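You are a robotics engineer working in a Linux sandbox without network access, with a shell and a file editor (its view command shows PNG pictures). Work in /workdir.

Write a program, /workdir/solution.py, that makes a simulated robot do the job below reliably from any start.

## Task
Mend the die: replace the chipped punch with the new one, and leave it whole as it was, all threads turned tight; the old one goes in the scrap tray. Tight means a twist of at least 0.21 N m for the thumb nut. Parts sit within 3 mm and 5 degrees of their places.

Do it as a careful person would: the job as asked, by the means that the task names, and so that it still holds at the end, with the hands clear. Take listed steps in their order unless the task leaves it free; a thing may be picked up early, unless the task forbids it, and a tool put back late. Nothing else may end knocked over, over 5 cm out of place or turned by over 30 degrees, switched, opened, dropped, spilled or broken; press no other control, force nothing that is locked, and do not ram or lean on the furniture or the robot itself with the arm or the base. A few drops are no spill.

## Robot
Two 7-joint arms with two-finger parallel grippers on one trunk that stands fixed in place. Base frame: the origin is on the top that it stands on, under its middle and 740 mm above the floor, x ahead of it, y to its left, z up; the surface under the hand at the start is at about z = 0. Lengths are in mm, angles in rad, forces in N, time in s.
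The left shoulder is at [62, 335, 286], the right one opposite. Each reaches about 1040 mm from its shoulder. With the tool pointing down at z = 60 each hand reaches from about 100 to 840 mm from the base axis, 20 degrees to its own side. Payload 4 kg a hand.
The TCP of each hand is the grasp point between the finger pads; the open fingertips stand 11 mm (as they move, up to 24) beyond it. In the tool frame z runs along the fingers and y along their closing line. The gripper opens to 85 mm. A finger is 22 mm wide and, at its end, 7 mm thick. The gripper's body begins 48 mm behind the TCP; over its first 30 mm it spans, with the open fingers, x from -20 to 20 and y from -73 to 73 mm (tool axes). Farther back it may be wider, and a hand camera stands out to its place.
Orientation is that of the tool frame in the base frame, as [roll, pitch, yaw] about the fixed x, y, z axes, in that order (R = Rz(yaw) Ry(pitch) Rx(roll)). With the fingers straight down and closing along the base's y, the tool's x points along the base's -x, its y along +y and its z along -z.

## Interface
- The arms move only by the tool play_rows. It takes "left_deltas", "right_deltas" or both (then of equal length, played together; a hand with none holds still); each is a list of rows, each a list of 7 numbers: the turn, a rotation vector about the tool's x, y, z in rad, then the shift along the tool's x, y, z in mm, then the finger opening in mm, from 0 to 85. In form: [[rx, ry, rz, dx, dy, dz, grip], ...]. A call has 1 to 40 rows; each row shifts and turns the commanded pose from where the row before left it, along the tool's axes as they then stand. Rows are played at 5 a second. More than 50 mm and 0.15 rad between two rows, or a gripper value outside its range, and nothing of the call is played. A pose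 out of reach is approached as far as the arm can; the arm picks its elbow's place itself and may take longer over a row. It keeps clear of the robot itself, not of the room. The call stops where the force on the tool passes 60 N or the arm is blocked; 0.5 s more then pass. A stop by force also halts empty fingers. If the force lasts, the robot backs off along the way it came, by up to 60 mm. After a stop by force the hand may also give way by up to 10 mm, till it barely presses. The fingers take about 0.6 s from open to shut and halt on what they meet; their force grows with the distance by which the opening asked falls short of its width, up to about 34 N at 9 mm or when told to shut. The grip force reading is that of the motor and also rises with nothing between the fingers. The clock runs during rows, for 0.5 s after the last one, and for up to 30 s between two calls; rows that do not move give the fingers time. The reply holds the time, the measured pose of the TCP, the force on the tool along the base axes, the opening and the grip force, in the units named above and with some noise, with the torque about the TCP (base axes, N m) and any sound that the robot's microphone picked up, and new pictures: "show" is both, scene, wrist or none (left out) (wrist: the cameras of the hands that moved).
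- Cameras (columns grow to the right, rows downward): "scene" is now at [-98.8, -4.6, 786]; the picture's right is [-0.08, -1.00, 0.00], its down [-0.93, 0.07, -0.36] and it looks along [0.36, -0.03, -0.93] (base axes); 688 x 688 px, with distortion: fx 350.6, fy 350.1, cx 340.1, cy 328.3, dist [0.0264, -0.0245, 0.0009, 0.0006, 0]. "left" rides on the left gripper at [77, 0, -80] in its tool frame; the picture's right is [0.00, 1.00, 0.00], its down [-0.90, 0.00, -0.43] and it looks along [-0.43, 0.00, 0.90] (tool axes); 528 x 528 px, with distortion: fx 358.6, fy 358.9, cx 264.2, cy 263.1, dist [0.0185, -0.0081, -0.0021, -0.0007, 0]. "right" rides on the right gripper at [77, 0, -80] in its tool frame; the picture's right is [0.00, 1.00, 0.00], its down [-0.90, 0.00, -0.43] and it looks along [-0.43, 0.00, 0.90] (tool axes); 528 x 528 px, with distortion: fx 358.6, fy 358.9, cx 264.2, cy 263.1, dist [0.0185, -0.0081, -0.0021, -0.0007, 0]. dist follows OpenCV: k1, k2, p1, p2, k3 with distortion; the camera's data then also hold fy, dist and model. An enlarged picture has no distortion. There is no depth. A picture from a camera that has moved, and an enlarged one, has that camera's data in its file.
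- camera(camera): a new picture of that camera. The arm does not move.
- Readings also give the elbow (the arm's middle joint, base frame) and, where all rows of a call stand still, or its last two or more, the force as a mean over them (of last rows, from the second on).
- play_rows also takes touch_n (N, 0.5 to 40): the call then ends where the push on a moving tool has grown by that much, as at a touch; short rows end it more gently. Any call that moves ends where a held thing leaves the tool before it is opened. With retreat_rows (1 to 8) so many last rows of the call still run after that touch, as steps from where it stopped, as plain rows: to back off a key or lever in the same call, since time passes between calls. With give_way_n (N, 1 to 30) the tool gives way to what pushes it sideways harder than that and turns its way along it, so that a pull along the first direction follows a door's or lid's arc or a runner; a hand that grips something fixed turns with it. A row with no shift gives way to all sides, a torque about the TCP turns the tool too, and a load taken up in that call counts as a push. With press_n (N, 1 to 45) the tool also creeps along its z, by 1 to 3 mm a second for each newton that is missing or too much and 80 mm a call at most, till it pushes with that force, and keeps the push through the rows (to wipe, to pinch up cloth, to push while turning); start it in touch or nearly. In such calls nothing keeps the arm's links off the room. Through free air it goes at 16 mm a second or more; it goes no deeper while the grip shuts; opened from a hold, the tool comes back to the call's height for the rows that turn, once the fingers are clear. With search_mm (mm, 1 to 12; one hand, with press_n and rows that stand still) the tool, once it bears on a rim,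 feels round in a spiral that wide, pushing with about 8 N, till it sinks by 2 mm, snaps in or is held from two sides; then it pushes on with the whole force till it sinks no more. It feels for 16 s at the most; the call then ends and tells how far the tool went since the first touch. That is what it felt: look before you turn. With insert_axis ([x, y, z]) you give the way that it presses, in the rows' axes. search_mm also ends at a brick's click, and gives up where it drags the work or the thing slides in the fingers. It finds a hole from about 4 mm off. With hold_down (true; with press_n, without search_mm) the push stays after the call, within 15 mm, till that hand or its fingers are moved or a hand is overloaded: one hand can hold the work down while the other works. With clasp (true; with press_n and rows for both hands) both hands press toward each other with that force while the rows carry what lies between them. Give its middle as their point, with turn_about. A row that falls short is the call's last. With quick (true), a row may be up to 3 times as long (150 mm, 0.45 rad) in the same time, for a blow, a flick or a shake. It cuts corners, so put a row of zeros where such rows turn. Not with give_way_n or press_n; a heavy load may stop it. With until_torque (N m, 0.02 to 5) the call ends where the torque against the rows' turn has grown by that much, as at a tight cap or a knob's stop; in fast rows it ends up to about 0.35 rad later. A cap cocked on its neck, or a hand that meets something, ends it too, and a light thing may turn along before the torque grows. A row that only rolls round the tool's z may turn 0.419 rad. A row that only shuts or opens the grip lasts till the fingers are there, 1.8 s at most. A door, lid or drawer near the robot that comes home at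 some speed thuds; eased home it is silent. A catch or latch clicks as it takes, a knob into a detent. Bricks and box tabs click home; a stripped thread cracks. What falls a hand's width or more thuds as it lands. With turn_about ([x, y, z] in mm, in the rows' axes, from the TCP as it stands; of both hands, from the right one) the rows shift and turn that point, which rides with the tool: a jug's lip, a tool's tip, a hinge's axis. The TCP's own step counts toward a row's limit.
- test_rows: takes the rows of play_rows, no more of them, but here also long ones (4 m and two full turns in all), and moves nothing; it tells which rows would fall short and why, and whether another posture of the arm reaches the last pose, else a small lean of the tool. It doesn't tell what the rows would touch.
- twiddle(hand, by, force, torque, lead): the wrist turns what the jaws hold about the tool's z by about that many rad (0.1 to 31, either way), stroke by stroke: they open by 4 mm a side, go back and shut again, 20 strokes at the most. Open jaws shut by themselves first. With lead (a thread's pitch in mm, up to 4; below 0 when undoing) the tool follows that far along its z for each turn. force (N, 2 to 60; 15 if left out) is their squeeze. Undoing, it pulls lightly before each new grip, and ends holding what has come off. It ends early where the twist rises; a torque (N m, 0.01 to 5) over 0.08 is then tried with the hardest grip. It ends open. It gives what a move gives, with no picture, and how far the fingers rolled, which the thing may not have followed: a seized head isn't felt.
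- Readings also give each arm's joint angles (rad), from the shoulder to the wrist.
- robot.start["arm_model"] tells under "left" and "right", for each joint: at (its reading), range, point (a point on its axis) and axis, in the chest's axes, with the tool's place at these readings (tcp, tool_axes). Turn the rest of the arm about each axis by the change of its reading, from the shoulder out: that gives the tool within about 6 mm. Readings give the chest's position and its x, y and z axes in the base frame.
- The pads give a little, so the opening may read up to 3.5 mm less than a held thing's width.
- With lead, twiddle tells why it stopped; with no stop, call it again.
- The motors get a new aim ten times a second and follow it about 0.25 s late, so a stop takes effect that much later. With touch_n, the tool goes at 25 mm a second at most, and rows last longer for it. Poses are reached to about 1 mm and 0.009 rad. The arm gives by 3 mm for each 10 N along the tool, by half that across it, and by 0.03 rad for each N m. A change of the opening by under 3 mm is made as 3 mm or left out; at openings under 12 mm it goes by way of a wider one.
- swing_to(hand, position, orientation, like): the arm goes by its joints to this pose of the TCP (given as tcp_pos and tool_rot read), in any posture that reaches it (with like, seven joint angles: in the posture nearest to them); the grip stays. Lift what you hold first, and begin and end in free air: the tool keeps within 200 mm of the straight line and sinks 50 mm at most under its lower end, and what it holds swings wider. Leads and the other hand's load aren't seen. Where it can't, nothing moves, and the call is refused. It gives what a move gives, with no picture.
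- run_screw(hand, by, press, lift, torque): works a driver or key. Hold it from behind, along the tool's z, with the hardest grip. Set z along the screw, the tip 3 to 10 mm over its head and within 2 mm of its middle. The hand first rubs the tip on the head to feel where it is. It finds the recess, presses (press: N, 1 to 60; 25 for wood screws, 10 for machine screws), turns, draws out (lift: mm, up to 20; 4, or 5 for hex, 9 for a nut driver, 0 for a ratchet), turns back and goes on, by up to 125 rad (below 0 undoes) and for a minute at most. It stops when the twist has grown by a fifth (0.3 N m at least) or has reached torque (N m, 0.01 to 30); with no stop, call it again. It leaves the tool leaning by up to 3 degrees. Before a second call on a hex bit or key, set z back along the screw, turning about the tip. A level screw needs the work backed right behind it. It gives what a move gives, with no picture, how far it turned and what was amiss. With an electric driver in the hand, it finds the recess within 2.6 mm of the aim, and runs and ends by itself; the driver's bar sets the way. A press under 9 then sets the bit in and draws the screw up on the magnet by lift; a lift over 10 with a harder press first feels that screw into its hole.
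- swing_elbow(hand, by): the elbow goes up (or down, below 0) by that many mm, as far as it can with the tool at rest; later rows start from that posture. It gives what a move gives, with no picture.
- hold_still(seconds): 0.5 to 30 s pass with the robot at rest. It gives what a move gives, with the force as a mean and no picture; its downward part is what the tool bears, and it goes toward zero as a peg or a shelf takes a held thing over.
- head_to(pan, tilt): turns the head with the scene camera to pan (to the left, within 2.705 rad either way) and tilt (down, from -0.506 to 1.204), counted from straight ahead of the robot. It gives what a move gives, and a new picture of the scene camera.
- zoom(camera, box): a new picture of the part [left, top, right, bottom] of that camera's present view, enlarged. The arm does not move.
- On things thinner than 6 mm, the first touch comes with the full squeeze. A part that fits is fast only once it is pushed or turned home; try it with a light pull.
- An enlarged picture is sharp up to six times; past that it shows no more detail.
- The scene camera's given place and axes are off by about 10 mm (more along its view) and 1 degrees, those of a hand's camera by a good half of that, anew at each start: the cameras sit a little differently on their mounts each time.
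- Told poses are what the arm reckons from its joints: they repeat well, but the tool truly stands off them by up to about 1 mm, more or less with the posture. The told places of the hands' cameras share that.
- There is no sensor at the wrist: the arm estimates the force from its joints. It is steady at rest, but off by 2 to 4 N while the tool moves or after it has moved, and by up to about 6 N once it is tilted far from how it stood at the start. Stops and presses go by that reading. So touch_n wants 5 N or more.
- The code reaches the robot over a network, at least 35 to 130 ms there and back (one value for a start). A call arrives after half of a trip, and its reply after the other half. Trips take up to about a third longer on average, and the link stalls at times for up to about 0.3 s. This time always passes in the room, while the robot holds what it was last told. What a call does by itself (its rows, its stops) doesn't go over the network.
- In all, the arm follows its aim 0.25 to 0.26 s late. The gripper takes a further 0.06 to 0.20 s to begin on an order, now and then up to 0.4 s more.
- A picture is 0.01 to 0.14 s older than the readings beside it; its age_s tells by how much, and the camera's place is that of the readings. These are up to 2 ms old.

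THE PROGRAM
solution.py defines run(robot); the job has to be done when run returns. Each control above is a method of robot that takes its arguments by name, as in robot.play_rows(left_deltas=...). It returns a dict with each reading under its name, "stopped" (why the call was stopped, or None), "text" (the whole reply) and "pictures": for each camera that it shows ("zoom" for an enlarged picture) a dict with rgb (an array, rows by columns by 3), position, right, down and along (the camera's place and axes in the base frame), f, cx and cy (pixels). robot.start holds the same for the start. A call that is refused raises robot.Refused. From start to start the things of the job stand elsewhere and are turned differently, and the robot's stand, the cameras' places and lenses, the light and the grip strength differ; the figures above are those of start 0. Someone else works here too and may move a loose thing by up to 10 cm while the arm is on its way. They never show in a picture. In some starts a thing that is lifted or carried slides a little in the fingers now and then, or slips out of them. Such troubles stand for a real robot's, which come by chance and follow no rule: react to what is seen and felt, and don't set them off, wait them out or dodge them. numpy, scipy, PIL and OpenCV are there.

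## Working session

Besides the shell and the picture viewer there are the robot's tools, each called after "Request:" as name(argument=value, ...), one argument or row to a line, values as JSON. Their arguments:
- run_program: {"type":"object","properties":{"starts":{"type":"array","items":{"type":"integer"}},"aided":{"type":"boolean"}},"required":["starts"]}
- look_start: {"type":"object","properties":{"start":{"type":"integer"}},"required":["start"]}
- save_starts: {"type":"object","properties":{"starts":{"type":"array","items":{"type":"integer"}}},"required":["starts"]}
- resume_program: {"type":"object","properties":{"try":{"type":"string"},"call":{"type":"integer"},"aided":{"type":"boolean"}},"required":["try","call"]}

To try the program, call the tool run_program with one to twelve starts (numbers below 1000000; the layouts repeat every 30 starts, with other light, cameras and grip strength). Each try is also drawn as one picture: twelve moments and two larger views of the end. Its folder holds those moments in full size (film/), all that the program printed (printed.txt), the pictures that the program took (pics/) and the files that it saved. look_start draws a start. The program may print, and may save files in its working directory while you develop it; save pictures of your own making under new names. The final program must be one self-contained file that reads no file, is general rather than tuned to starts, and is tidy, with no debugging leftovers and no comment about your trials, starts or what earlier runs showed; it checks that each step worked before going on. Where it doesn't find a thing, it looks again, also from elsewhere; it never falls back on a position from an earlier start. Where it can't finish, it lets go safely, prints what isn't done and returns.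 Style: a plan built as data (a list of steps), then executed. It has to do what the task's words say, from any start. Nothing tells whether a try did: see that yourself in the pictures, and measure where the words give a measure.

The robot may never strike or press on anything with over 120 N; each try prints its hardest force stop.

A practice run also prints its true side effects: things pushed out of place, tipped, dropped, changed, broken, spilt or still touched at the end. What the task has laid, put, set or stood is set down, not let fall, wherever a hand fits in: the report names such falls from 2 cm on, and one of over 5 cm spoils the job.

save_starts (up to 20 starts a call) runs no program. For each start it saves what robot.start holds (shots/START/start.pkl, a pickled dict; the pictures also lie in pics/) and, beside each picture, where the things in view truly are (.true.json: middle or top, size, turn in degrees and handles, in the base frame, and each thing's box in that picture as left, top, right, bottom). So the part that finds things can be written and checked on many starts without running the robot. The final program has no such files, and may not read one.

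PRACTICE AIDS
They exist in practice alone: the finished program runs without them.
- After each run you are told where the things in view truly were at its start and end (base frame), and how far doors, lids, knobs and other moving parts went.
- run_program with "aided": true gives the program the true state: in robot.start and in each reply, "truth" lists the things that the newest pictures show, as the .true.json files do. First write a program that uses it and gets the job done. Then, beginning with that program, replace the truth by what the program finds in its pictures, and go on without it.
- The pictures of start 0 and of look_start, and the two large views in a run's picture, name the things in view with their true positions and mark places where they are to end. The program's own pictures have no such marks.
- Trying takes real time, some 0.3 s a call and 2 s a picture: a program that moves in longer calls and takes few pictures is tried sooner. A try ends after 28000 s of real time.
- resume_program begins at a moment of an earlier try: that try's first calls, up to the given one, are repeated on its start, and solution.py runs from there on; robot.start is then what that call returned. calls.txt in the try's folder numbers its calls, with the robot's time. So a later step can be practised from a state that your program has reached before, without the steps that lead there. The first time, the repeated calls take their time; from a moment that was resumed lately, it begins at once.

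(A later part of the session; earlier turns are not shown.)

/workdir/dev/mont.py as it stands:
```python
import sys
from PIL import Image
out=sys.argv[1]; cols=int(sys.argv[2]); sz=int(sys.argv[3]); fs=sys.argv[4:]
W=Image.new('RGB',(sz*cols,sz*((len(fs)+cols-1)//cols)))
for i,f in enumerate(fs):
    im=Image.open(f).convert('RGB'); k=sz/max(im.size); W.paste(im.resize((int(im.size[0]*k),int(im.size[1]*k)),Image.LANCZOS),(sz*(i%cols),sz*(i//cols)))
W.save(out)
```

View /workdir/m.png

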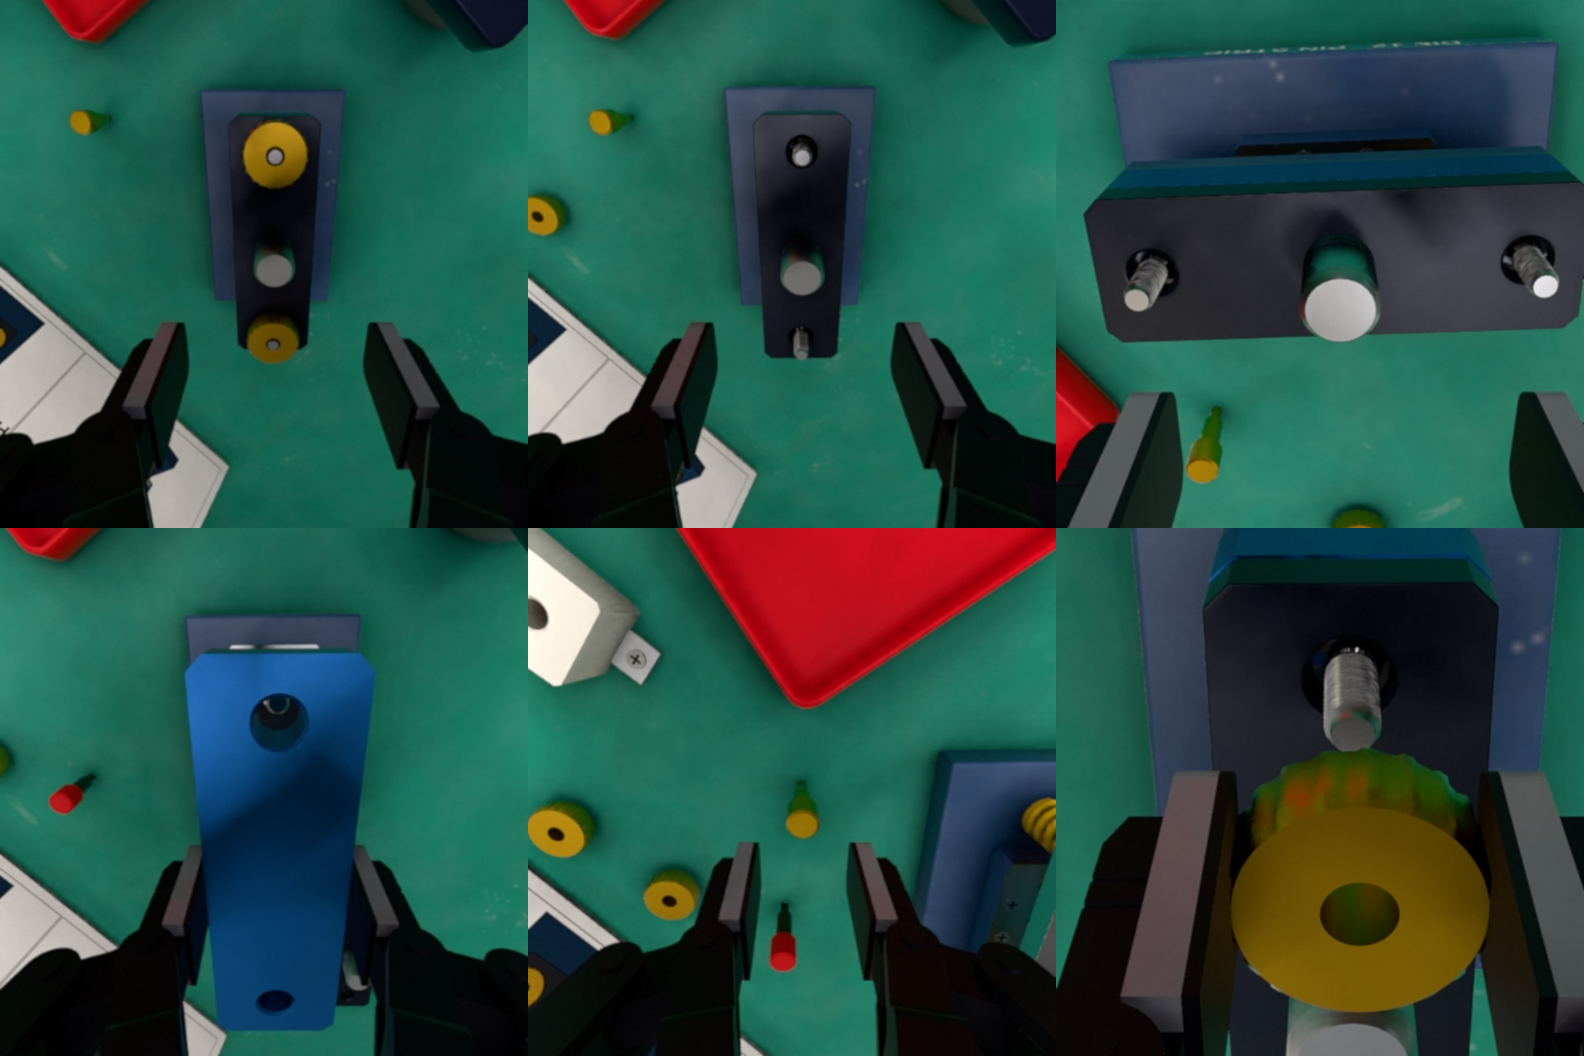

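View /workdir/rect0.png

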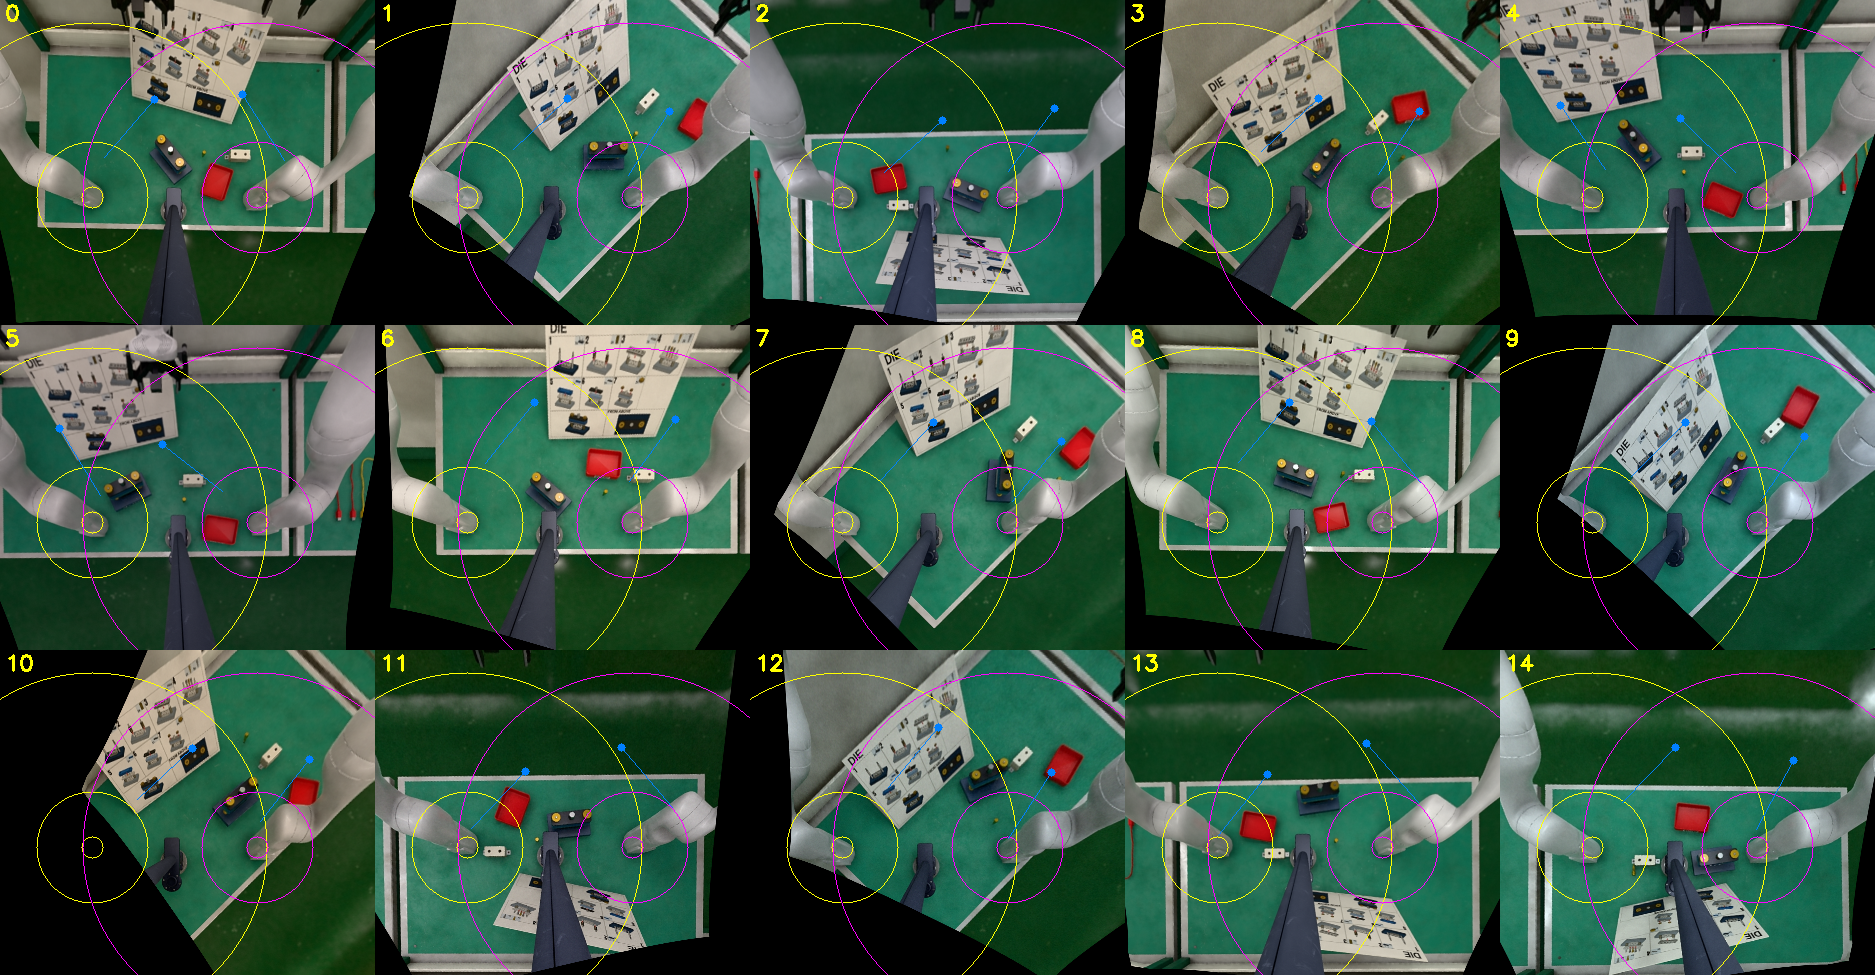

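View /workdir/rect15.png

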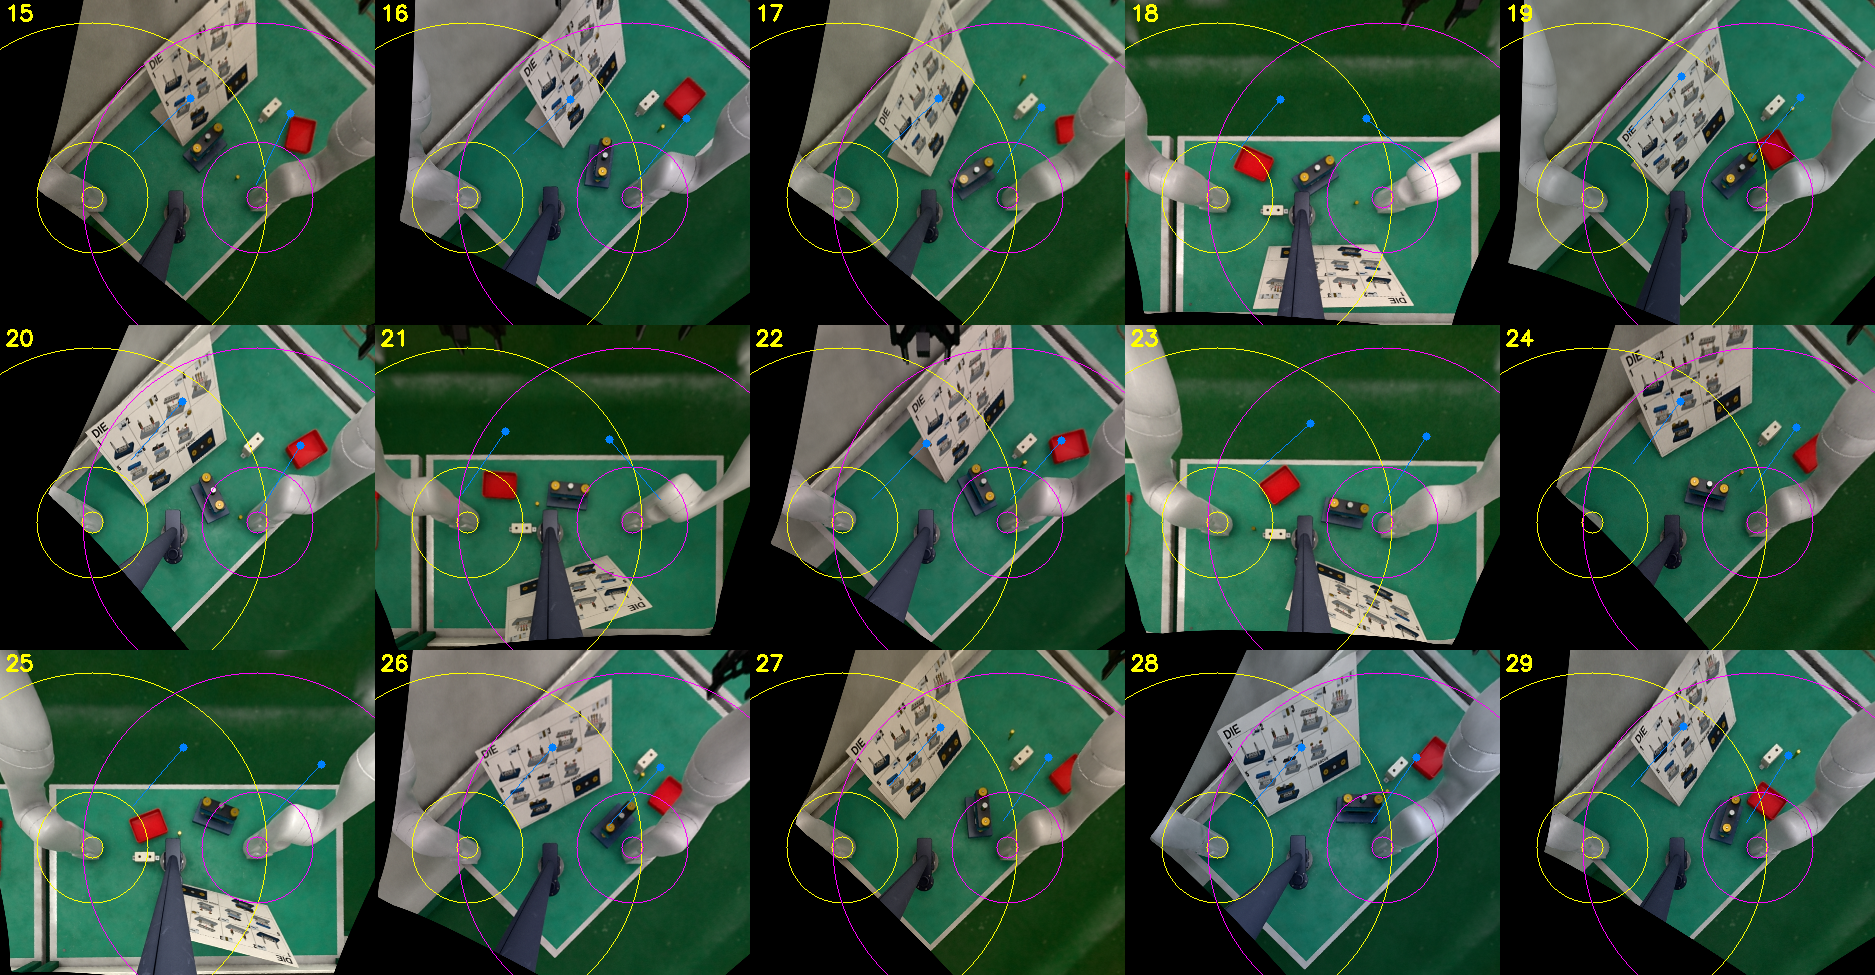

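```bash
cd /workdir; python3 -c "
import json,pickle,numpy as np
for s in range(30):
    d=json.load(open(f'shots/{s}/pics/000_scene.true.json'))
    T={t['name']:t for t in d['things']}
    st=pickle.load(open(f'shots/{s}/start.pkl','rb'))
    f=lambda n:(' %5d %5d %4d'%(*T[n].get('centre',T[n].get('top'))[:2],T[n]['yaw']) if n in T else ' '*17)
    print('%2d'%s,'die',f('die base'),'| p',f('punch'),'| tray',f('scrap tray'),'| leaf',f('leaflet'),'| L',np.round(st['left_tcp_pos']).astype(int),'R',np.round(st['right_tcp_pos']).astype(int), st['head pan, tilt'])
"
```

```text
 0 die    202    14 -140 | p    230  -116  126 | tray    123  -172  -17 | leaf    510   -52 -104 | L [453  80 298] R [ 472 -269  316] [-0.075, 1.201]
 1 die    207  -202  -90 | p    284  -321 -177 | tray    344  -570  -32 | leaf    448   -91  -49 | L [454 -71 405] R [ 405 -478  300] [-0.66, 1.035]
 2 die     62  -154   67 | p    238   -82 -140 | tray    127   150  100 | leaf                   | L [370 -71 364] R [ 417 -519  360] [-0.178, 1.168]
 3 die    179   -96  -38 | p    201  -396 -140 | tray    407  -435  -78 | leaf    373    45  -57 | L [454 -74 361] R [ 404 -480  298] [-0.52, 1.091]
 4 die    250   141 -141 | p    152   -29  -41 | tray     50  -175 -113 | leaf    503   275  -78 | L [430 457 398] R [376 -21 316] [-0.012, 1.201]
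 5 die    190   197  -65 | p    149   -24  157 | tray     35  -167 -100 | leaf    463   223  -77 | L [435 460 336] R [374  48 275] [0.112, 1.25]
 6 die    153     3 -131 | p    163  -212   81 | tray    278  -211  -96 | leaf    482  -206  -89 | L [540  60 321] R [ 473 -500  308] [-0.283, 1.201]
 7 die    219  -276   -4 | p                   | tray    341  -588  -43 | leaf    508   -89  -62 | L [459 -33 367] R [ 386 -547  380] [-0.787, 1.107]
 8 die    212     5 -108 | p    230  -176   70 | tray     63  -135  103 | leaf    493   -80 -104 | L [542  42 303] R [ 463 -284  316] [-0.178, 1.152]
 9 die    224  -207  -27 | p    145  -333   30 | tray    509  -480  -27 | leaf    329   -11  -37 | L [458 -42 405] R [ 405 -518  371] [-0.752, 0.977]
10 die    231  -240  -49 | p    483  -276  105 | tray    259  -501  -11 | leaf    396    46  -53 | L [455 -69 405] R [ 410 -540  379] [-0.965, 0.888]
11 die    124   -71   96 | p     62    50 -178 | tray    188   144  159 | leaf                   | L [364  98 362] R [ 462 -286  332] [0.229, 1.185]
12 die    326  -227  -67 | p    171  -267  -69 | tray    390  -541  -31 | leaf    367    23  -46 | L [540 -52 306] R [ 358 -505  340] [-0.452, 0.932]
13 die    231   -60   98 | p     66  -126  -57 | tray    129   176   79 | leaf                   | L [354 128 398] R [ 475 -264  322] [-0.145, 1.201]
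14 die     21  -149   98 | p    -14   156  -55 | tray    185   -70  -96 | leaf                   | L [460  -4 404] R [ 409 -475  388] [0.173, 1.201]
15 die    258  -113  -45 | p    142  -237 -178 | tray    317  -496  -12 | leaf    491  -110  -47 | L [456 -60 366] R [ 396 -461  396] [-0.681, 1.009]
16 die    174  -187   -8 | p    312  -421  166 | tray    434  -520  -44 | leaf    478   -94  -36 | L [453 -82 330] R [ 374 -546  323] [-0.497, 1.037]
17 die    136  -165  -56 | p    511  -358 -105 | tray    327  -562  -84 | leaf    380    -3  -25 | L [457 -53 373] R [ 420 -466  370] [-0.689, 0.988]
18 die    151   -51  124 | p     49  -206  138 | tray    203   188   66 | leaf                   | L [453  79 370] R [ 376 -266  366] [-0.073, 1.161]
19 die    149  -222  -46 | p    397  -436   76 | tray    252  -383   31 | leaf    302   -18  -40 | L [543 -27 338] R [ 462 -501  347] [-0.389, 1.168]
20 die    135  -138   25 | p     62  -250   21 | tray    330  -515  -59 | leaf    322    19  -52 | L [543 -28 341] R [ 367 -502  339] [-0.867, 1.035]
21 die    150   -70   84 | p    112    49  -27 | tray    192   198   87 | leaf                   | L [425 176 304] R [ 393 -240  367] [0.068, 1.129]
22 die    166  -193   27 | p    270  -366   37 | tray    346  -547  -75 | leaf    428  -129  -39 | L [376  -8 320] R [ 390 -546  399] [-0.586, 1.105]
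23 die    107  -149   80 | p     39   192  -33 | tray    211    98  127 | leaf                   | L [458 -41 405] R [ 403 -507  390] [-0.038, 1.1]
24 die    175  -128 -103 | p    253  -259   50 | tray    341  -549  -51 | leaf    518   -79  -58 | L [543 -20 331] R [ 439 -485  334] [-0.84, 0.955]
25 die    181  -169   69 | p    109   -26  -57 | tray    145    96  111 | leaf                   | L [458 -35 398] R [ 391 -586  369] [-0.105, 1.208]
26 die    163  -246  -44 | p    350  -353   49 | tray    277  -462  -39 | leaf    334   -14  -62 | L [460 -11 366] R [ 379 -443  328] [-0.49, 1.161]
27 die    184  -208    6 | p    501  -328  127 | tray    356  -568  -49 | leaf    396    32  -39 | L [540 -61 329] R [ 420 -495  330] [-0.791, 0.998]
28 die    193  -224  -92 | p    252  -331  -17 | tray    388  -518  -40 | leaf    359   -11  -61 | L [460  -6 388] R [ 419 -465  346] [-0.819, 1.14]
29 die    155  -193  -18 | p    419  -470  114 | tray    238  -357   52 | leaf    452   -41  -34 | L [542 -33 301] R [ 426 -453  400] [-0.559, 1.005]
```

```bash
cd /workdir; python3 dev/mont.py m.png 3 528 runs/009_start30/ppz.png runs/009_start30/hole.png runs/010_start30/new_over.png runs/010_start30/shank_over.png runs/010_start30/new_held.png runs/009_start30/sc2z.png; python3 -c "
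import pickle
p=pickle.load(open('runs/010_start30/new_over.pkl','rb'))
print({k:(v if k!='rgb' else v.shape) for k,v in p[0].items()}); print(p[1]['right_tcp_pos'],p[1]['right_tool_rot'])
"; ls runs/004_start0
```

```text
{'position': array([143.8, -35.4, 215.3]), 'right': array([-0.6374,  0.7705, -0.0016]), 'down': array([0.6957, 0.5765, 0.4285]), 'along': array([ 0.3311,  0.2721, -0.9036]), 'f': 1052.8, 'cx': 264.2, 'cy': 140.8, 'age_s': 0.132, 'rgb': (528, 528, 3)}
[202.8, 14.1, 134.7] [-3.142, -0.002, -2.45]
blk.pkl
blk.png
block.pkl
block.png
blockz.pkl
blockz.png
calls.txt
die.pkl
die.png
film
film.png
leaf.pkl
leaf.png
leaf1.pkl
leaf1.png
leaf1l.pkl
leaf1l.png
leaf1r.pkl
leaf1r.png
pics
pole.pkl
pole.png
printed.txt
punch.pkl
punch.png
punchz.pkl
punchz.png
side.pkl
side.png
sidez.pkl
sidez.png
solution.py
top.pkl
top.png
topz.pkl
topz.png
```

View /workdir/m.png

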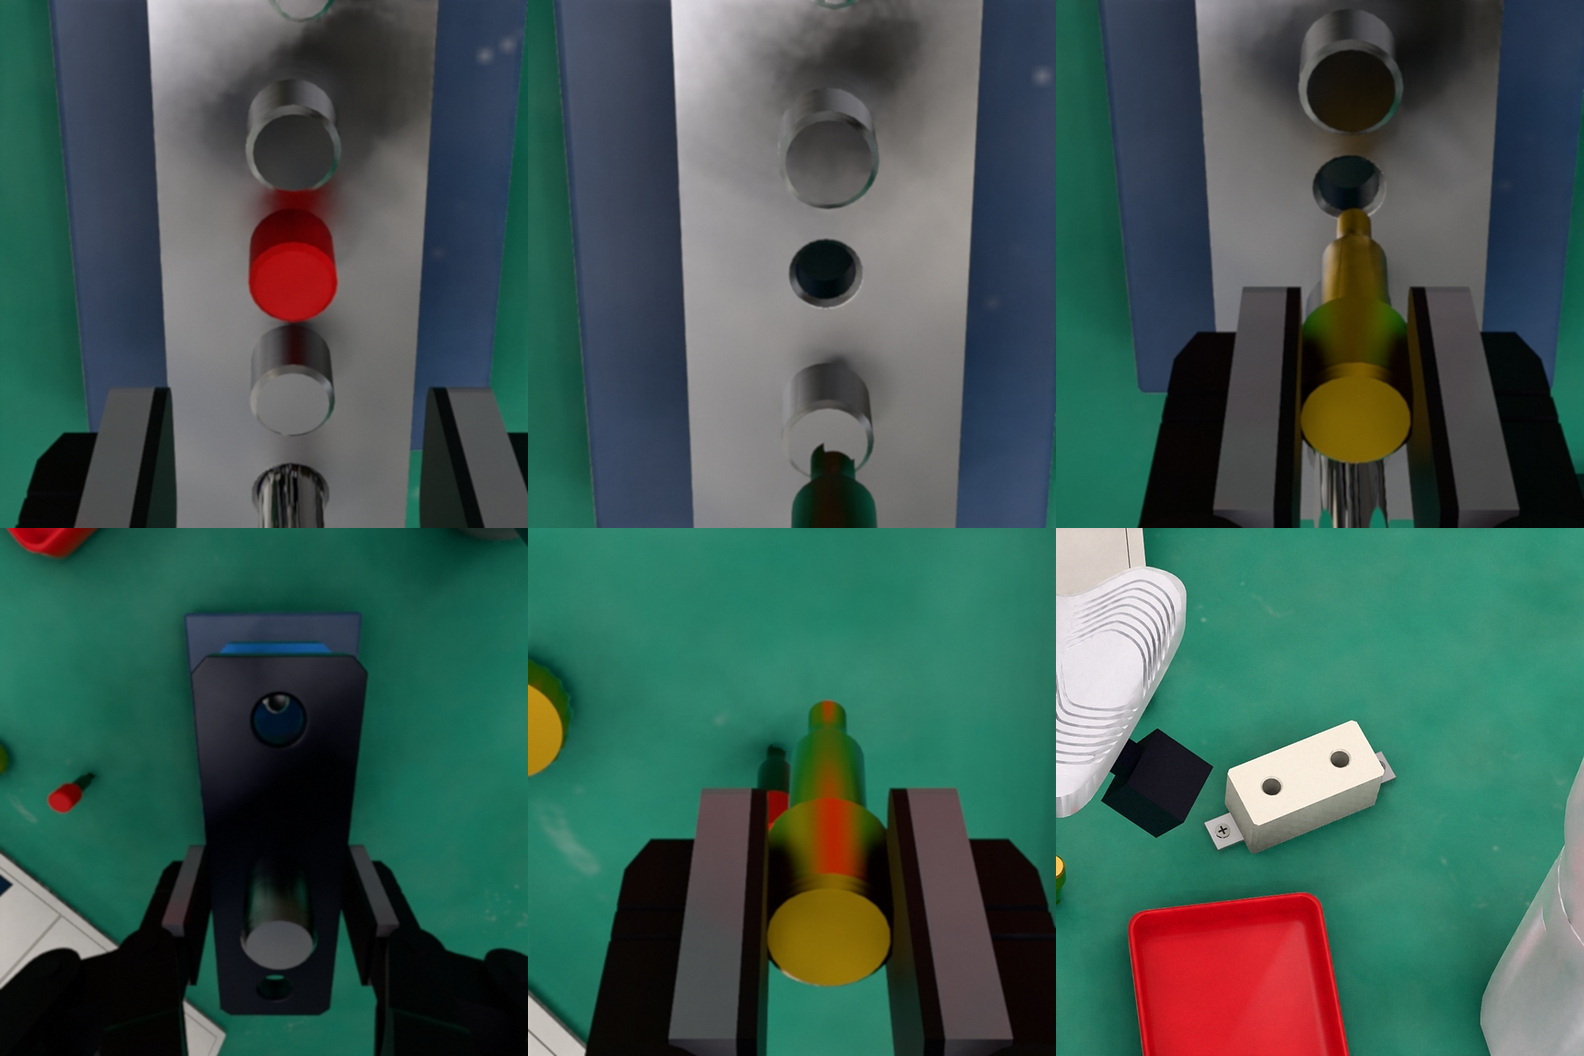

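```bash
mkdir -p /workdir/src && cd /workdir && cat > src/a_base.py <<'EOF'
"""Mend a die: swap its chipped punch for the new one and put it together again.

The things of the job are modelled as stacks of simple solids.  The same models are matched to
the pictures, tell what hides what, and are the obstacles round which the arms' paths are planned.
Lengths are in mm, angles in rad, and poses are 4 x 4 matrices in the base frame.
"""
import itertools
from dataclasses import dataclass

import cv2
import numpy as np
from numpy.linalg import inv, norm
from scipy.spatial.transform import Rotation


class Mishap(Exception):
    """Something did not go as planned; the step may be tried again."""


# --------------------------------------------------------------------------------------- poses

EAST, NORTH, UP = np.eye(3)


def turn(vector):
    """The rotation matrices of rotation vectors."""
    vector = np.array(vector, float)
    return Rotation.from_rotvec(vector.reshape(-1, 3)).as_matrix().reshape(vector.shape + (3,))


def turn_of(axes):
    """The rotation vectors of rotation matrices."""
    return Rotation.from_matrix(np.array(axes).reshape(-1, 3, 3)).as_rotvec().reshape(axes.shape[:-1])


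def pose(position=(0, 0, 0), axes=np.eye(3)):
    position = np.asarray(position, float)
    result = np.zeros(np.broadcast_shapes(position.shape[:-1], axes.shape[:-2]) + (4, 4))
    result[..., :3, :3], result[..., :3, 3], result[..., 3, 3] = axes, position, 1
    return result


def spun(angle, axis=UP):
    return pose(axes=turn(np.multiply.outer(angle, axis)))


def raised(frame, height):
    return pose(np.multiply.outer(height, UP)) @ frame


def placed(frame, points):
    """Points given in a frame, as seen from outside it."""
    return points @ np.swapaxes(frame[..., :3, :3], -1, -2) + frame[..., None, :3, 3]


def nudge(frame, change):
    """The motion that shifts and turns by the six numbers of change, in the axes of frame."""
    return frame @ pose(change[..., :3], turn(change[..., 3:])) @ inv(frame)


def unit(vectors):
    return vectors / np.maximum(norm(vectors, axis=-1, keepdims=True), 1e-9)


def yaw_of(frame):
    return np.arctan2(frame[..., 1, 0], frame[..., 0, 0])


def wrapped(angle, period=2 * np.pi):
    return (angle + period / 2) % period - period / 2


def grid(*axes):
    return np.stack(np.meshgrid(*axes, indexing='ij'), -1).reshape(-1, len(axes))


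# -------------------------------------------------------------------------------------- things

@dataclass(frozen=True)
class Solid:
    """An upright box, or a cylinder where it has no width, in the frame of its thing."""
    length: float
    width: float
    bottom: float
    top: float
    colour: str = ''        # of its top face; a solid without one is not looked for
    x: float = 0
    y: float = 0
    bevel: float = 0        # by this much the top face is smaller all round
    holes: tuple = ()       # (x, diameter) of each hole in the top face
    flanks: bool = False    # the outline of a cylinder's side is looked for as well

    def distance(self, points):
        x, y = np.abs(points[..., 0] - self.x), np.abs(points[..., 1] - self.y)
        z = np.maximum(self.bottom - points[..., 2], points[..., 2] - self.top)
        if self.width:
            beyond = np.stack([x - self.length / 2, y - self.width / 2, z])
        else:
            beyond = np.stack([np.hypot(x, y) - self.length / 2, z])
        return norm(np.maximum(beyond, 0), axis=0) + np.minimum(beyond.max(0), 0)

    def crosses(self, points, eye):
        """Whether the solid stands between each point and the eye."""
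        start = points - [self.x, self.y, (self.top + self.bottom) / 2]
        way = eye - points + 1e-9
        half = np.array([self.length, self.width or self.length, self.top - self.bottom]) / 2
        ends = np.stack([(-half - start) / way, (half - start) / way])
        enter, leave = np.maximum(ends.min(0).max(-1), 0), np.minimum(ends.max(0).min(-1), 1)
        if self.width:
            return enter < leave
        nearest = -(start * way)[:, :2].sum(-1) / (way * way)[:, :2].sum(-1)
        passing = start + np.clip(nearest, enter, leave)[:, None] * way
        return (enter < leave) & (norm(passing[:, :2], axis=-1) < half[0])

    def contours(self, eye):
        """Its edges, each as points, their tangents, a point on the inner side and a colour."""
        centre = np.array([self.x, self.y, self.top])
        a, b = self.length / 2 - self.bevel, self.width / 2 - self.bevel
        if self.width:
            for along, across, reach, offset in ((EAST, NORTH, a, b), (NORTH, EAST, b, a)):
                steps = np.linspace(5 - reach, reach - 5, int(np.clip(reach / 2.5, 4, 32)))[:, None]
                for side in (-offset, offset):
                    yield centre + steps * along + side * across, along, centre, self.colour
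        else:
            radial = circle(a)
            yield centre + a * radial, np.cross(UP, radial), centre - UP, self.colour
        for x, diameter in self.holes:
            radial, middle = circle(diameter / 2), centre + x * EAST
            yield middle + diameter / 2 * radial, np.cross(UP, radial), middle + diameter * radial, self.colour
        if self.flanks:
            axis = centre - np.arange(2, self.top - self.bottom - 1, 1.5)[:, None] * UP
            side = unit(np.cross(UP, eye - centre)) * self.length / 2
            for sign in (-1, 1):
                yield axis + sign * side, UP, axis, 'other'


def circle(radius):
    angles = np.linspace(0, 2 * np.pi, int(np.clip(4 * radius, 20, 48)), endpoint=False)
    return np.column_stack([np.cos(angles), np.sin(angles), 0 * angles])


def rod(diameter, bottom, top, colour='', **details):
    return Solid(diameter, 0, bottom, top, colour, **details)


POST_X = 52
POST_HOLES = ((-POST_X, 14.6), (POST_X, 14.6))
DIE = (Solid(160, 96, 0, 20, 'dark'), Solid(126, 40, 20, 60),
       Solid(136, 44, 60, 70, 'steel', holes=((0, 11),)),
       *(rod(14, 70, 84, 'steel', x=x, bevel=1) for x in (-22, 22)),
       *(rod(13, 70, 93, x=x) for x in (-POST_X, POST_X)),
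       *(rod(8, 93, 115, 'steel', x=x, bevel=1.3) for x in (-POST_X, POST_X)))
BACKING_PLATE = (Solid(136, 44, 0, 18, 'blue', holes=POST_HOLES),)
SHANK_PLATE = (Solid(136, 44, 0, 10, 'dark', holes=POST_HOLES), rod(18, 10, 36, 'steel', bevel=1))
NUT = (rod(30, 0, 15, 'gold', holes=((0, 9.2),)),)
NEW_PUNCH = (rod(14, 30, 44, 'gold', bevel=1, flanks=True), rod(9, 6, 30, flanks=True), rod(5, 0, 6, flanks=True))
OLD_PUNCH = (rod(14, 30, 44, 'red', bevel=1, flanks=True), rod(9, 6, 30, flanks=True), rod(5, 0, 6))
TRAY = (Solid(130, 100, 25, 26, 'red'), Solid(130, 100, 0, 4),
        *(Solid(130, 5, 0, 26, y=y) for y in (-47.5, 47.5)), *(Solid(5, 100, 0, 26, x=x) for x in (-62.5, 62.5)))
RACK = (Solid(70, 34, 0, 44, 'white'), Solid(104, 16, 0, 3))


@dataclass(eq=False)
class Thing:
    name: str
    solids: tuple
    pose: np.ndarray = None     # None while it is not known

    def distance(self, points):
        local = placed(inv(self.pose), points)
        return np.min([solid.distance(local) for solid in self.solids], axis=0)

    def hides(self, points, eye):
        back = inv(self.pose)
        points, eye = placed(back, points), placed(back, eye[None])[0]
        return np.any([solid.crosses(points, eye) for solid in self.solids], axis=0)
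EOF
cat > src/b_vision.py <<'EOF'


# -------------------------------------------------------------------------------------- vision

COLOURS = ('mat', 'other', 'gold', 'red', 'blue', 'dark', 'steel', 'white')


def colour_bits(rgb):
    """For each pixel, one bit for each of COLOURS that it may pass for."""
    hue, sat, val = cv2.split(cv2.cvtColor(rgb / 255, cv2.COLOR_RGB2HSV))
    green = (hue > 125) & (hue < 185) & (sat > .35) & (val > .08)
    bluish = (hue > 185) & (hue < 290)
    tests = dict(mat=green, other=~green,
                 gold=(hue > 25) & (hue < 65) & (sat > .34) & (val > .15),
                 red=((hue > 335) | (hue < 18)) & (sat > .45) & (val > .12),
                 blue=(hue > 190) & (hue < 235) & (sat > .68) & (val > .12),
                 dark=((sat < .35) | bluish | (val < .08)) & (val < .62),
                 steel=sat < .35, white=(sat < .34) & (val > .45))
    return sum(tests[name].astype(np.uint8) << bit for bit, name in enumerate(COLOURS))


class View:
    """A picture, the place of its camera, and the balls that stand for the robot in it."""

    def __init__(self, picture, correction, balls):
        axes = np.column_stack([picture['right'], picture['down'], picture['along']])
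        self.pose = pose(picture['position'], turn(turn_of(axes))) @ correction
        self.focus = np.array([picture['f'], picture.get('fy', picture['f'])])
        self.middle = np.array([picture['cx'], picture['cy']])
        self.lens = picture.get('dist')
        self.rgb = cv2.GaussianBlur(picture['rgb'].astype(np.float32), (0, 0), .8)
        self.bits = colour_bits(self.rgb)
        self.size = len(self.rgb)
        self.balls = balls

    @property
    def eye(self):
        return self.pose[:3, 3]

    def project(self, points):
        x, y, depth = np.moveaxis(placed(inv(self.pose), points), -1, 0)
        x, y = x / np.maximum(depth, 1), y / np.maximum(depth, 1)
        if self.lens is not None:
            k1, k2, p1, p2, k3 = self.lens
            r = np.minimum(x * x + y * y, 2.2)
            gain = 1 + r * (k1 + r * (k2 + r * k3)) + 2 * (p1 * y + p2 * x) * (r < 2.2)
            x, y = x * gain + p2 * r, y * gain + p1 * r
        return np.stack([x, y], -1) * self.focus + self.middle

    def pixel_size(self, point):
        return (point - self.eye) @ self.pose[:3, 2] / self.focus[0]

    def lookup(self, points):
        """The pixels that show these points, as an index, and whether they are in the picture."""
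        pixels = np.rint(self.project(points))
        inside = ((pixels > 1) & (pixels < self.size - 2)).all(-1)
        pixels = np.where(inside[..., None], pixels, 0).astype(int)
        return (pixels[..., 1], pixels[..., 0]), inside

    def shows(self, points, colour):
        index, inside = self.lookup(points)
        return inside & (self.bits[index] >> COLOURS.index(colour) & 1 > 0)

    def sees(self, points, things=()):
        """Whether each point is in the picture with neither the robot nor a thing before it."""
        seen = self.lookup(points)[1]
        rays, centres = points - self.eye, self.balls[:, :3] - self.eye
        along = np.clip(unit(rays) @ centres.T, 0, norm(rays, axis=-1)[:, None])
        missed = (centres ** 2).sum(-1) - 2 * along * (unit(rays) @ centres.T) + along ** 2
        seen &= (missed > self.balls[:, 3] ** 2).all(-1)
        for thing in things:
            seen &= ~thing.hides(points, self.eye)
        return seen


@dataclass
class Marks:
    """Points on the edges of things, with normals that point outward, square to the line of sight."""
    points: np.ndarray
    normals: np.ndarray
    colours: np.ndarray

    @classmethod
    def of(cls, things, eye):
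        found = []
        for thing in things:
            local_eye = placed(inv(thing.pose), eye[None])[0]
            for solid in thing.solids:
                for points, tangents, inner, colour in solid.contours(local_eye) if solid.colour or solid.flanks else ():
                    normals = unit(np.cross(tangents, points - local_eye))
                    normals *= np.sign((normals * (points - inner)).sum(-1, keepdims=True))
                    if colour:
                        found.append((placed(thing.pose, points), normals @ thing.pose[:3, :3].T,
                                      np.full(len(points), COLOURS.index(colour))))
        return cls(*map(np.concatenate, zip(*found)))

    def __getitem__(self, chosen):
        return Marks(self.points[chosen], self.normals[chosen], self.colours[chosen])

    def __len__(self):
        return len(self.points)

    def seen_in(self, view, things):
        return self[view.sees(self.points + .5 * self.normals + 1.5 * unit(view.eye - self.points), things)]

    def contrast(self, view, motions, reach):
        """For each motion of the marks, how well they lie on edges with their colour inside."""
        scores = []
        for some in np.array_split(motions, 1 + len(motions) * len(self) // 100000):
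            inner, seen = view.lookup(placed(some, self.points - reach * self.normals))
            outer, seen_too = view.lookup(placed(some, self.points + reach * self.normals))
            colour = (view.bits[inner] >> self.colours & 1) - (view.bits[outer] >> self.colours & 1)
            step = np.minimum(np.abs(view.rgb[inner] - view.rgb[outer]).sum(-1) / 60, 1)
            scores.append(((colour + step) * (seen & seen_too)).mean(-1))
        return np.concatenate(scores)

    def offsets(self, view, reach):
        """How far along its normal the picture has an edge near each mark, and how clear that is."""
        pixel = view.pixel_size(self.points.mean(0))
        reach, spacing = max(reach, 2 * pixel), max(reach / 16, pixel / 2)
        steps = np.arange(-round(reach / spacing) - 2, round(reach / spacing) + 3) * spacing
        pixels = view.project(self.points[:, None] + steps[:, None] * self.normals[:, None])
        profile = cv2.remap(view.rgb, pixels.astype(np.float32), None, cv2.INTER_LINEAR, None, cv2.BORDER_REPLICATE)
        slope, steps = norm(profile[:, 2:] - profile[:, :-2], axis=-1) * pixel / spacing, steps[1:-1]
        before, middle, after = slope[:, :-2], slope[:, 1:-1], slope[:, 2:]
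        merit = np.sqrt(middle) * (middle >= before) * (middle > after) * np.exp(-(steps[1:-1] / reach) ** 2)
        best = np.arange(len(self)), merit.argmax(-1)
        shift = (after - before)[best] / np.maximum(2 * (2 * middle - before - after)[best], 1e-6)
        clearness = np.clip((middle[best] - 3) / 12, 0, 1) * (merit[best] > 0)
        return steps[1:-1][best[1]] + np.clip(shift, -.5, .5) * spacing, clearness


def leverage(marks, frame):
    """How far each mark moves along its normal for each of the six ways in which frame may move."""
    normals = marks.normals @ frame[:3, :3]
    return np.hstack([normals, np.cross(placed(inv(frame), marks.points), normals)])


def shift_all(things, motion):
    for thing in things:
        thing.pose = motion @ thing.pose


def search(view, things, others, frame, spans):
    """Move the things as one to where they best match the view, within spans in the axes of frame."""
    marks = Marks.of(things, view.eye).seen_in(view, things + others)
    if len(marks) < 12:
        return
    marks = marks[::1 + len(marks) // 160]
    arm = norm(marks.points - frame[:3, 3], axis=-1).mean()
    step = max(1.2, view.pixel_size(frame[:3, 3]), max(spans[:3]) / 9)
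    counts = np.ceil(np.multiply(spans, [1, 1, 1, arm, arm, arm]) / step).astype(int)
    changes = grid(*(np.linspace(-span, span, 2 * count + 1) for span, count in zip(spans, counts)))
    motions = nudge(frame, changes)
    remoteness = norm(changes / np.maximum(spans, 1e-9), axis=-1)
    shift_all(things, motions[np.argmax(marks.contrast(view, motions, step) - .03 * remoteness)])


def settle(views, things, others, frame, leeway, camera_leeway=np.zeros(6), reaches=(3, 2, 1.2, .8, .8)):
    """Fit the things' edges to the views by least squares.  Returns the camera's correction."""
    leeway = np.maximum(np.r_[leeway, camera_leeway], 1e-6)
    total, correction = np.zeros(12), np.eye(4)
    for reach in reaches:
        rows, misses, weights, scales = [], [], [], []
        for view in views:
            marks = Marks.of(things, view.eye).seen_in(view, things + others)
            if len(marks):
                miss, clearness = marks.offsets(view, reach)
                rows.append(np.hstack([leverage(marks, frame), -leverage(marks, view.pose)]))
                misses.append(miss)
                weights.append(clearness)
                scales.append(np.full(len(marks), max(reach / 3, view.pixel_size(frame[:3, 3]) / 2)))
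        if not rows:
            break
        rows, misses, weights, scales = map(np.concatenate, (rows, misses, weights, scales))
        change = np.zeros(12)
        for _ in range(6):
            trust = weights / (scales ** 2 + (misses - rows @ change) ** 2) / 8
            change = np.linalg.solve((rows.T * trust) @ rows + np.diag(leeway ** -2.),
                                     (rows.T * trust) @ misses - total / leeway ** 2)
        total += change
        motion, step = nudge(frame, change[:6]), nudge(np.eye(4), change[6:])
        shift_all(things, motion)
        frame, correction = motion @ frame, correction @ step
        for view in views:
            view.pose = view.pose @ step
    return correction


def agreement(view, things, others):
    """How well the view bears out the things where they are thought to be, from 0 to 1."""
    every = Marks.of(things, view.eye)
    marks = every.seen_in(view, things + others)
    if len(marks) < 16:
        return 0
    slack = max(.6, view.pixel_size(marks.points.mean(0)))
    miss, clearness = marks.offsets(view, 2.5 * slack)
    inner, _ = view.lookup(marks.points - 1.5 * slack * marks.normals)
    return np.mean((np.abs(miss) < slack) & (clearness > .2) & (view.bits[inner] >> marks.colours & 1 > 0))
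EOF
cat > dev/vlib.py <<'EOF'
import sys,pickle,time,numpy as np,cv2
sys.path.insert(0,'/workdir')
import glob
src=''.join(open(f).read() for f in sorted(glob.glob('/workdir/src/[ab]_*.py')))
exec(compile(src,'src','exec'))
np.set_printoptions(precision=2,suppress=True,linewidth=200)
def finger_balls(gap):
    tip=np.interp(gap,[0,14,30,44,60,85],[24.3,24.4,23.8,22.2,19.3,11]); g=gap/2; b=[]
    for s in(-1,1):
        b+=[(x,s*(g+4),tip-h,4.5) for x in(-7,0,7) for h in(4,11,18,26,33)]
        b+=[(x,s*(g+10),tip-30,7) for x in(-6,6)]+[(x,s*(g+15),tip-40,10) for x in(-5,5)]+[(0,s*(g+20),tip-52,15),(0,s*(g/2+34),-48,18),(0,s*48,-70,22),(0,s*(g/2+8),-42,14)]
    return np.array(b+[(0,0,-68,22)])
def load(f,corr=np.eye(4),h='right'):
    d=pickle.load(open('/workdir/runs/'+f+'.pkl','rb')); r=d[1]
    T=pose(r[h+'_tcp_pos'],Rotation.from_euler('xyz',r[h+'_tool_rot']).as_matrix())
    b=finger_balls(r[h+'_finger_gap']); b[:,:3]=placed(T,b[:,:3])
    v=View(d[0],corr,b); v.tool=T; v.truth=d[2] if len(d)>2 else None; v.name=f
    return v
def draw(v,things,others=(),k=1,balls=False):
    im=np.ascontiguousarray(cv2.resize(v.rgb,None,fx=k,fy=k,interpolation=cv2.INTER_CUBIC).clip(0,255).astype(np.uint8))
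    m=Marks.of(things,v.eye).seen_in(v,list(things)+list(others))
    if len(m):
        miss,cl=m.offsets(v,1.5)
        for p,e,c in zip(v.project(m.points),miss,cl):
            cv2.circle(im,tuple(np.int32(((p+.5)*k-.5)*16)),16,(255,0,255) if abs(e)<.5 and c>.2 else (255,255,255),-1,cv2.LINE_AA,4)
    if balls:
        for b in v.balls:
            if v.pixel_size(b[:3])>0.03: cv2.circle(im,tuple(np.int32(v.project(b[None,:3])[0]*k)),int(b[3]/v.pixel_size(b[:3])*k),(0,255,255),1)
    return im
def sheet(ims,cols,f='/workdir/m.png'):
    while len(ims)%cols: ims=ims+[0*ims[0]]
    cv2.imwrite(f,np.vstack([np.hstack(ims[i:i+cols]) for i in range(0,len(ims),cols)])[...,::-1])
def flat(x,y,yaw=0,z=0): return pose((x,y,z),turn(yaw*UP))
def show(T): return '%7.2f %7.2f %6.2f yaw %7.2f tilt %.2f'%(*T[:3,3],np.degrees(yaw_of(T)),np.degrees(np.arccos(min(1,T[2,2]))))
def stats(vs,things,others):
    for t in things:
        for s in t.solids:
            if not(s.colour or s.flanks): continue
            acc={}
            for v in vs:
                le=placed(inv(t.pose),v.eye[None])[0]
                n0=0
                m=Marks.of([Thing('',(s,),t.pose)],v.eye)
                for i,c in enumerate(c for c in s.contours(le) if c[3]):
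                    mm=m[n0:n0+len(c[0])].seen_in(v,things+others); n0+=len(c[0])
                    if len(mm)>3:
                        e,cl=mm.offsets(v,1.2); ok=cl>.2
                        if ok.sum()>3: acc.setdefault(i,[]).append('%5.2f'%np.median(e[ok])+'/%.2f'%(1.48*np.median(np.abs(e[ok]-np.median(e[ok])))))
            for i in sorted(acc): print(t.name,s.length,s.top,s.x,'c%d'%i,*acc[i])
EOF
cat > dev/t1.py <<'EOF'
exec(open('/workdir/dev/vlib.py').read())
vs=[load('009_start30/'+n) for n in('c0','c0z','c1z','c2z','c3z','c4z')]
D=flat(202,14,np.radians(-140))
die=Thing('die',DIE,D); back=Thing('back',BACKING_PLATE,raised(D,70)); sh=Thing('shank',SHANK_PLATE,raised(D,88))
for v in vs:
    t=time.time(); d=Thing('die',DIE,D); s2=Thing('shank',SHANK_PLATE,raised(D,88)); b2=Thing('back',(Solid(136,44,0,18),),raised(D,70))
    search(v,[d,s2,b2],[],D,[14,14,0,0,0,.08]); a=d.pose
    c=settle([v],[d,s2,b2],[],d.pose,[10,10,0,0,0,.1],[5,5,5,.01,.01,.01])
    print(v.name,show(v.tool),'|',show(a),'|',show(d.pose),c[:3,3],turn_of(c[:3,:3])*57.3,'%.2f'%agreement(v,[d,s2,b2],[]),'%.2fs'%(time.time()-t))
vs=[load('009_start30/'+n) for n in('c0','c0z','c1z','c2z','c3z','c4z')]
b2=Thing('back',(Solid(136,44,0,18),),raised(D,70))
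c=settle(vs,[die,sh,b2],[],D,[10,10,0,0,0,.1],[5,5,5,.01,.01,.01],reaches=(8,6,4,3,2,1.2,.8,.8))
print(show(die.pose),c[:3,3],turn_of(c[:3,:3])*57.3,[round(agreement(v,[die,sh,b2],[]),2) for v in vs])
stats(vs,[die,sh],[b2])
pickle.dump(c,open('/workdir/dev/c30.pkl','wb'))
sheet([draw(v,[die,sh],[b2],balls=v is vs[0]) for v in vs],3)
EOF
python3 dev/t1.py
```

```text
009_start30/c0  202.30   13.70 190.10 yaw -140.09 tilt 179.88 |  201.19   17.38   0.00 yaw -140.00 tilt 0.00 |  200.21   16.59   0.00 yaw -139.70 tilt 0.00 [-0.01  0.27  0.16] [ 0.16 -0.04 -0.01] 0.65 0.18s
009_start30/c0z  202.30   13.70 190.10 yaw -140.09 tilt 179.88 |  200.00   16.38   0.00 yaw -140.00 tilt 0.00 |  200.38   16.52   0.00 yaw -139.75 tilt 0.00 [ 0.04 -0.32  0.46] [-0.01 -0.16 -0.08] 0.91 0.16s
009_start30/c1z  202.20   13.80 189.80 yaw  128.00 tilt 179.88 |  206.57   15.81   0.00 yaw -140.00 tilt 0.00 |  206.13   15.02  -0.00 yaw -139.74 tilt 0.00 [ 0.21 -0.25  0.31] [-0.06 -0.17 -0.08] 0.77 0.16s
009_start30/c2z  202.80   13.80 189.90 yaw   36.38 tilt 179.97 |  203.81    9.43   0.00 yaw -140.00 tilt 0.00 |  203.43    9.79  -0.00 yaw -139.70 tilt 0.00 [ 0.13 -0.23  0.43] [-0.04 -0.34 -0.16] 0.89 0.14s
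009_start30/c3z  202.30   14.00 190.10 yaw  -55.41 tilt 179.76 |  198.43   11.00   0.00 yaw -140.00 tilt 0.00 |  199.81    9.65  -0.00 yaw -139.67 tilt 0.00 [ 0.09  1.   -1.03] [ 0.77 -0.27 -0.13] 0.73 0.15s
009_start30/c4z  202.80   13.20 189.30 yaw -139.86 tilt 179.91 |  200.00   16.38   0.00 yaw -139.24 tilt 0.00 |  200.41   16.67   0.00 yaw -139.85 tilt 0.00 [ 0.01 -0.42  0.59] [-0.03 -0.12 -0.07] 0.93 0.14s
 202.34   13.05  -0.00 yaw -139.84 tilt 0.00 [-3.55  0.63 -0.05] [ 0.39 -0.25 -0.06] [np.float64(0.64), np.float64(0.89), np.float64(0.77), np.float64(0.84), np.float64(0.59), np.float64(0.86)]
die 160 20 0 c0 -0.47/0.15 -0.10/0.10  0.41/0.48 -0.24/0.18 -0.12/0.12
die 160 20 0 c1 -1.32/0.13 -0.31/0.23 -0.25/0.15 -0.60/0.30  0.01/0.22
die 160 20 0 c2 -0.79/0.02 -0.66/0.12 -0.16/0.47 -0.93/0.07 -0.43/0.12
die 160 20 0 c3 -0.09/0.22 -0.56/0.08 -0.53/0.08  0.13/0.11
die 136 70 0 c0  0.05/0.08
die 136 70 0 c1  0.24/0.10
die 136 70 0 c3  0.21/0.10
die 8 115 -52 c0  0.27/0.36  0.37/0.19  0.38/0.22  0.44/0.29  0.51/0.43  0.44/0.29
die 8 115 52 c0  0.42/0.17  0.35/0.19  0.37/0.05  0.54/0.27  0.26/0.46  0.35/0.38
shank 136 10 0 c0 -0.17/0.13  0.09/0.07 -0.25/0.08  0.13/0.16 -0.32/0.08  0.11/0.10
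shank 136 10 0 c1  0.12/0.19 -0.06/0.15  0.01/0.04 -0.09/0.06  0.21/0.14 -0.03/0.07
shank 136 10 0 c2 -0.00/0.01  0.16/0.01 -0.47/0.04  0.37/0.01
shank 136 10 0 c3 -0.43/0.03 -0.01/0.02  0.27/0.01
shank 136 10 0 c4  0.04/0.33  0.00/0.22 -0.04/0.19 -0.13/0.20  0.05/0.32  0.02/0.30
shank 136 10 0 c5 -0.18/0.15 -0.19/0.11 -0.12/0.12  0.08/0.46  0.28/0.24 -0.16/0.26
shank 18 36 0 c0  0.68/0.45  0.56/0.44  0.60/0.13  0.63/0.57  0.49/0.36  0.54/0.62
```

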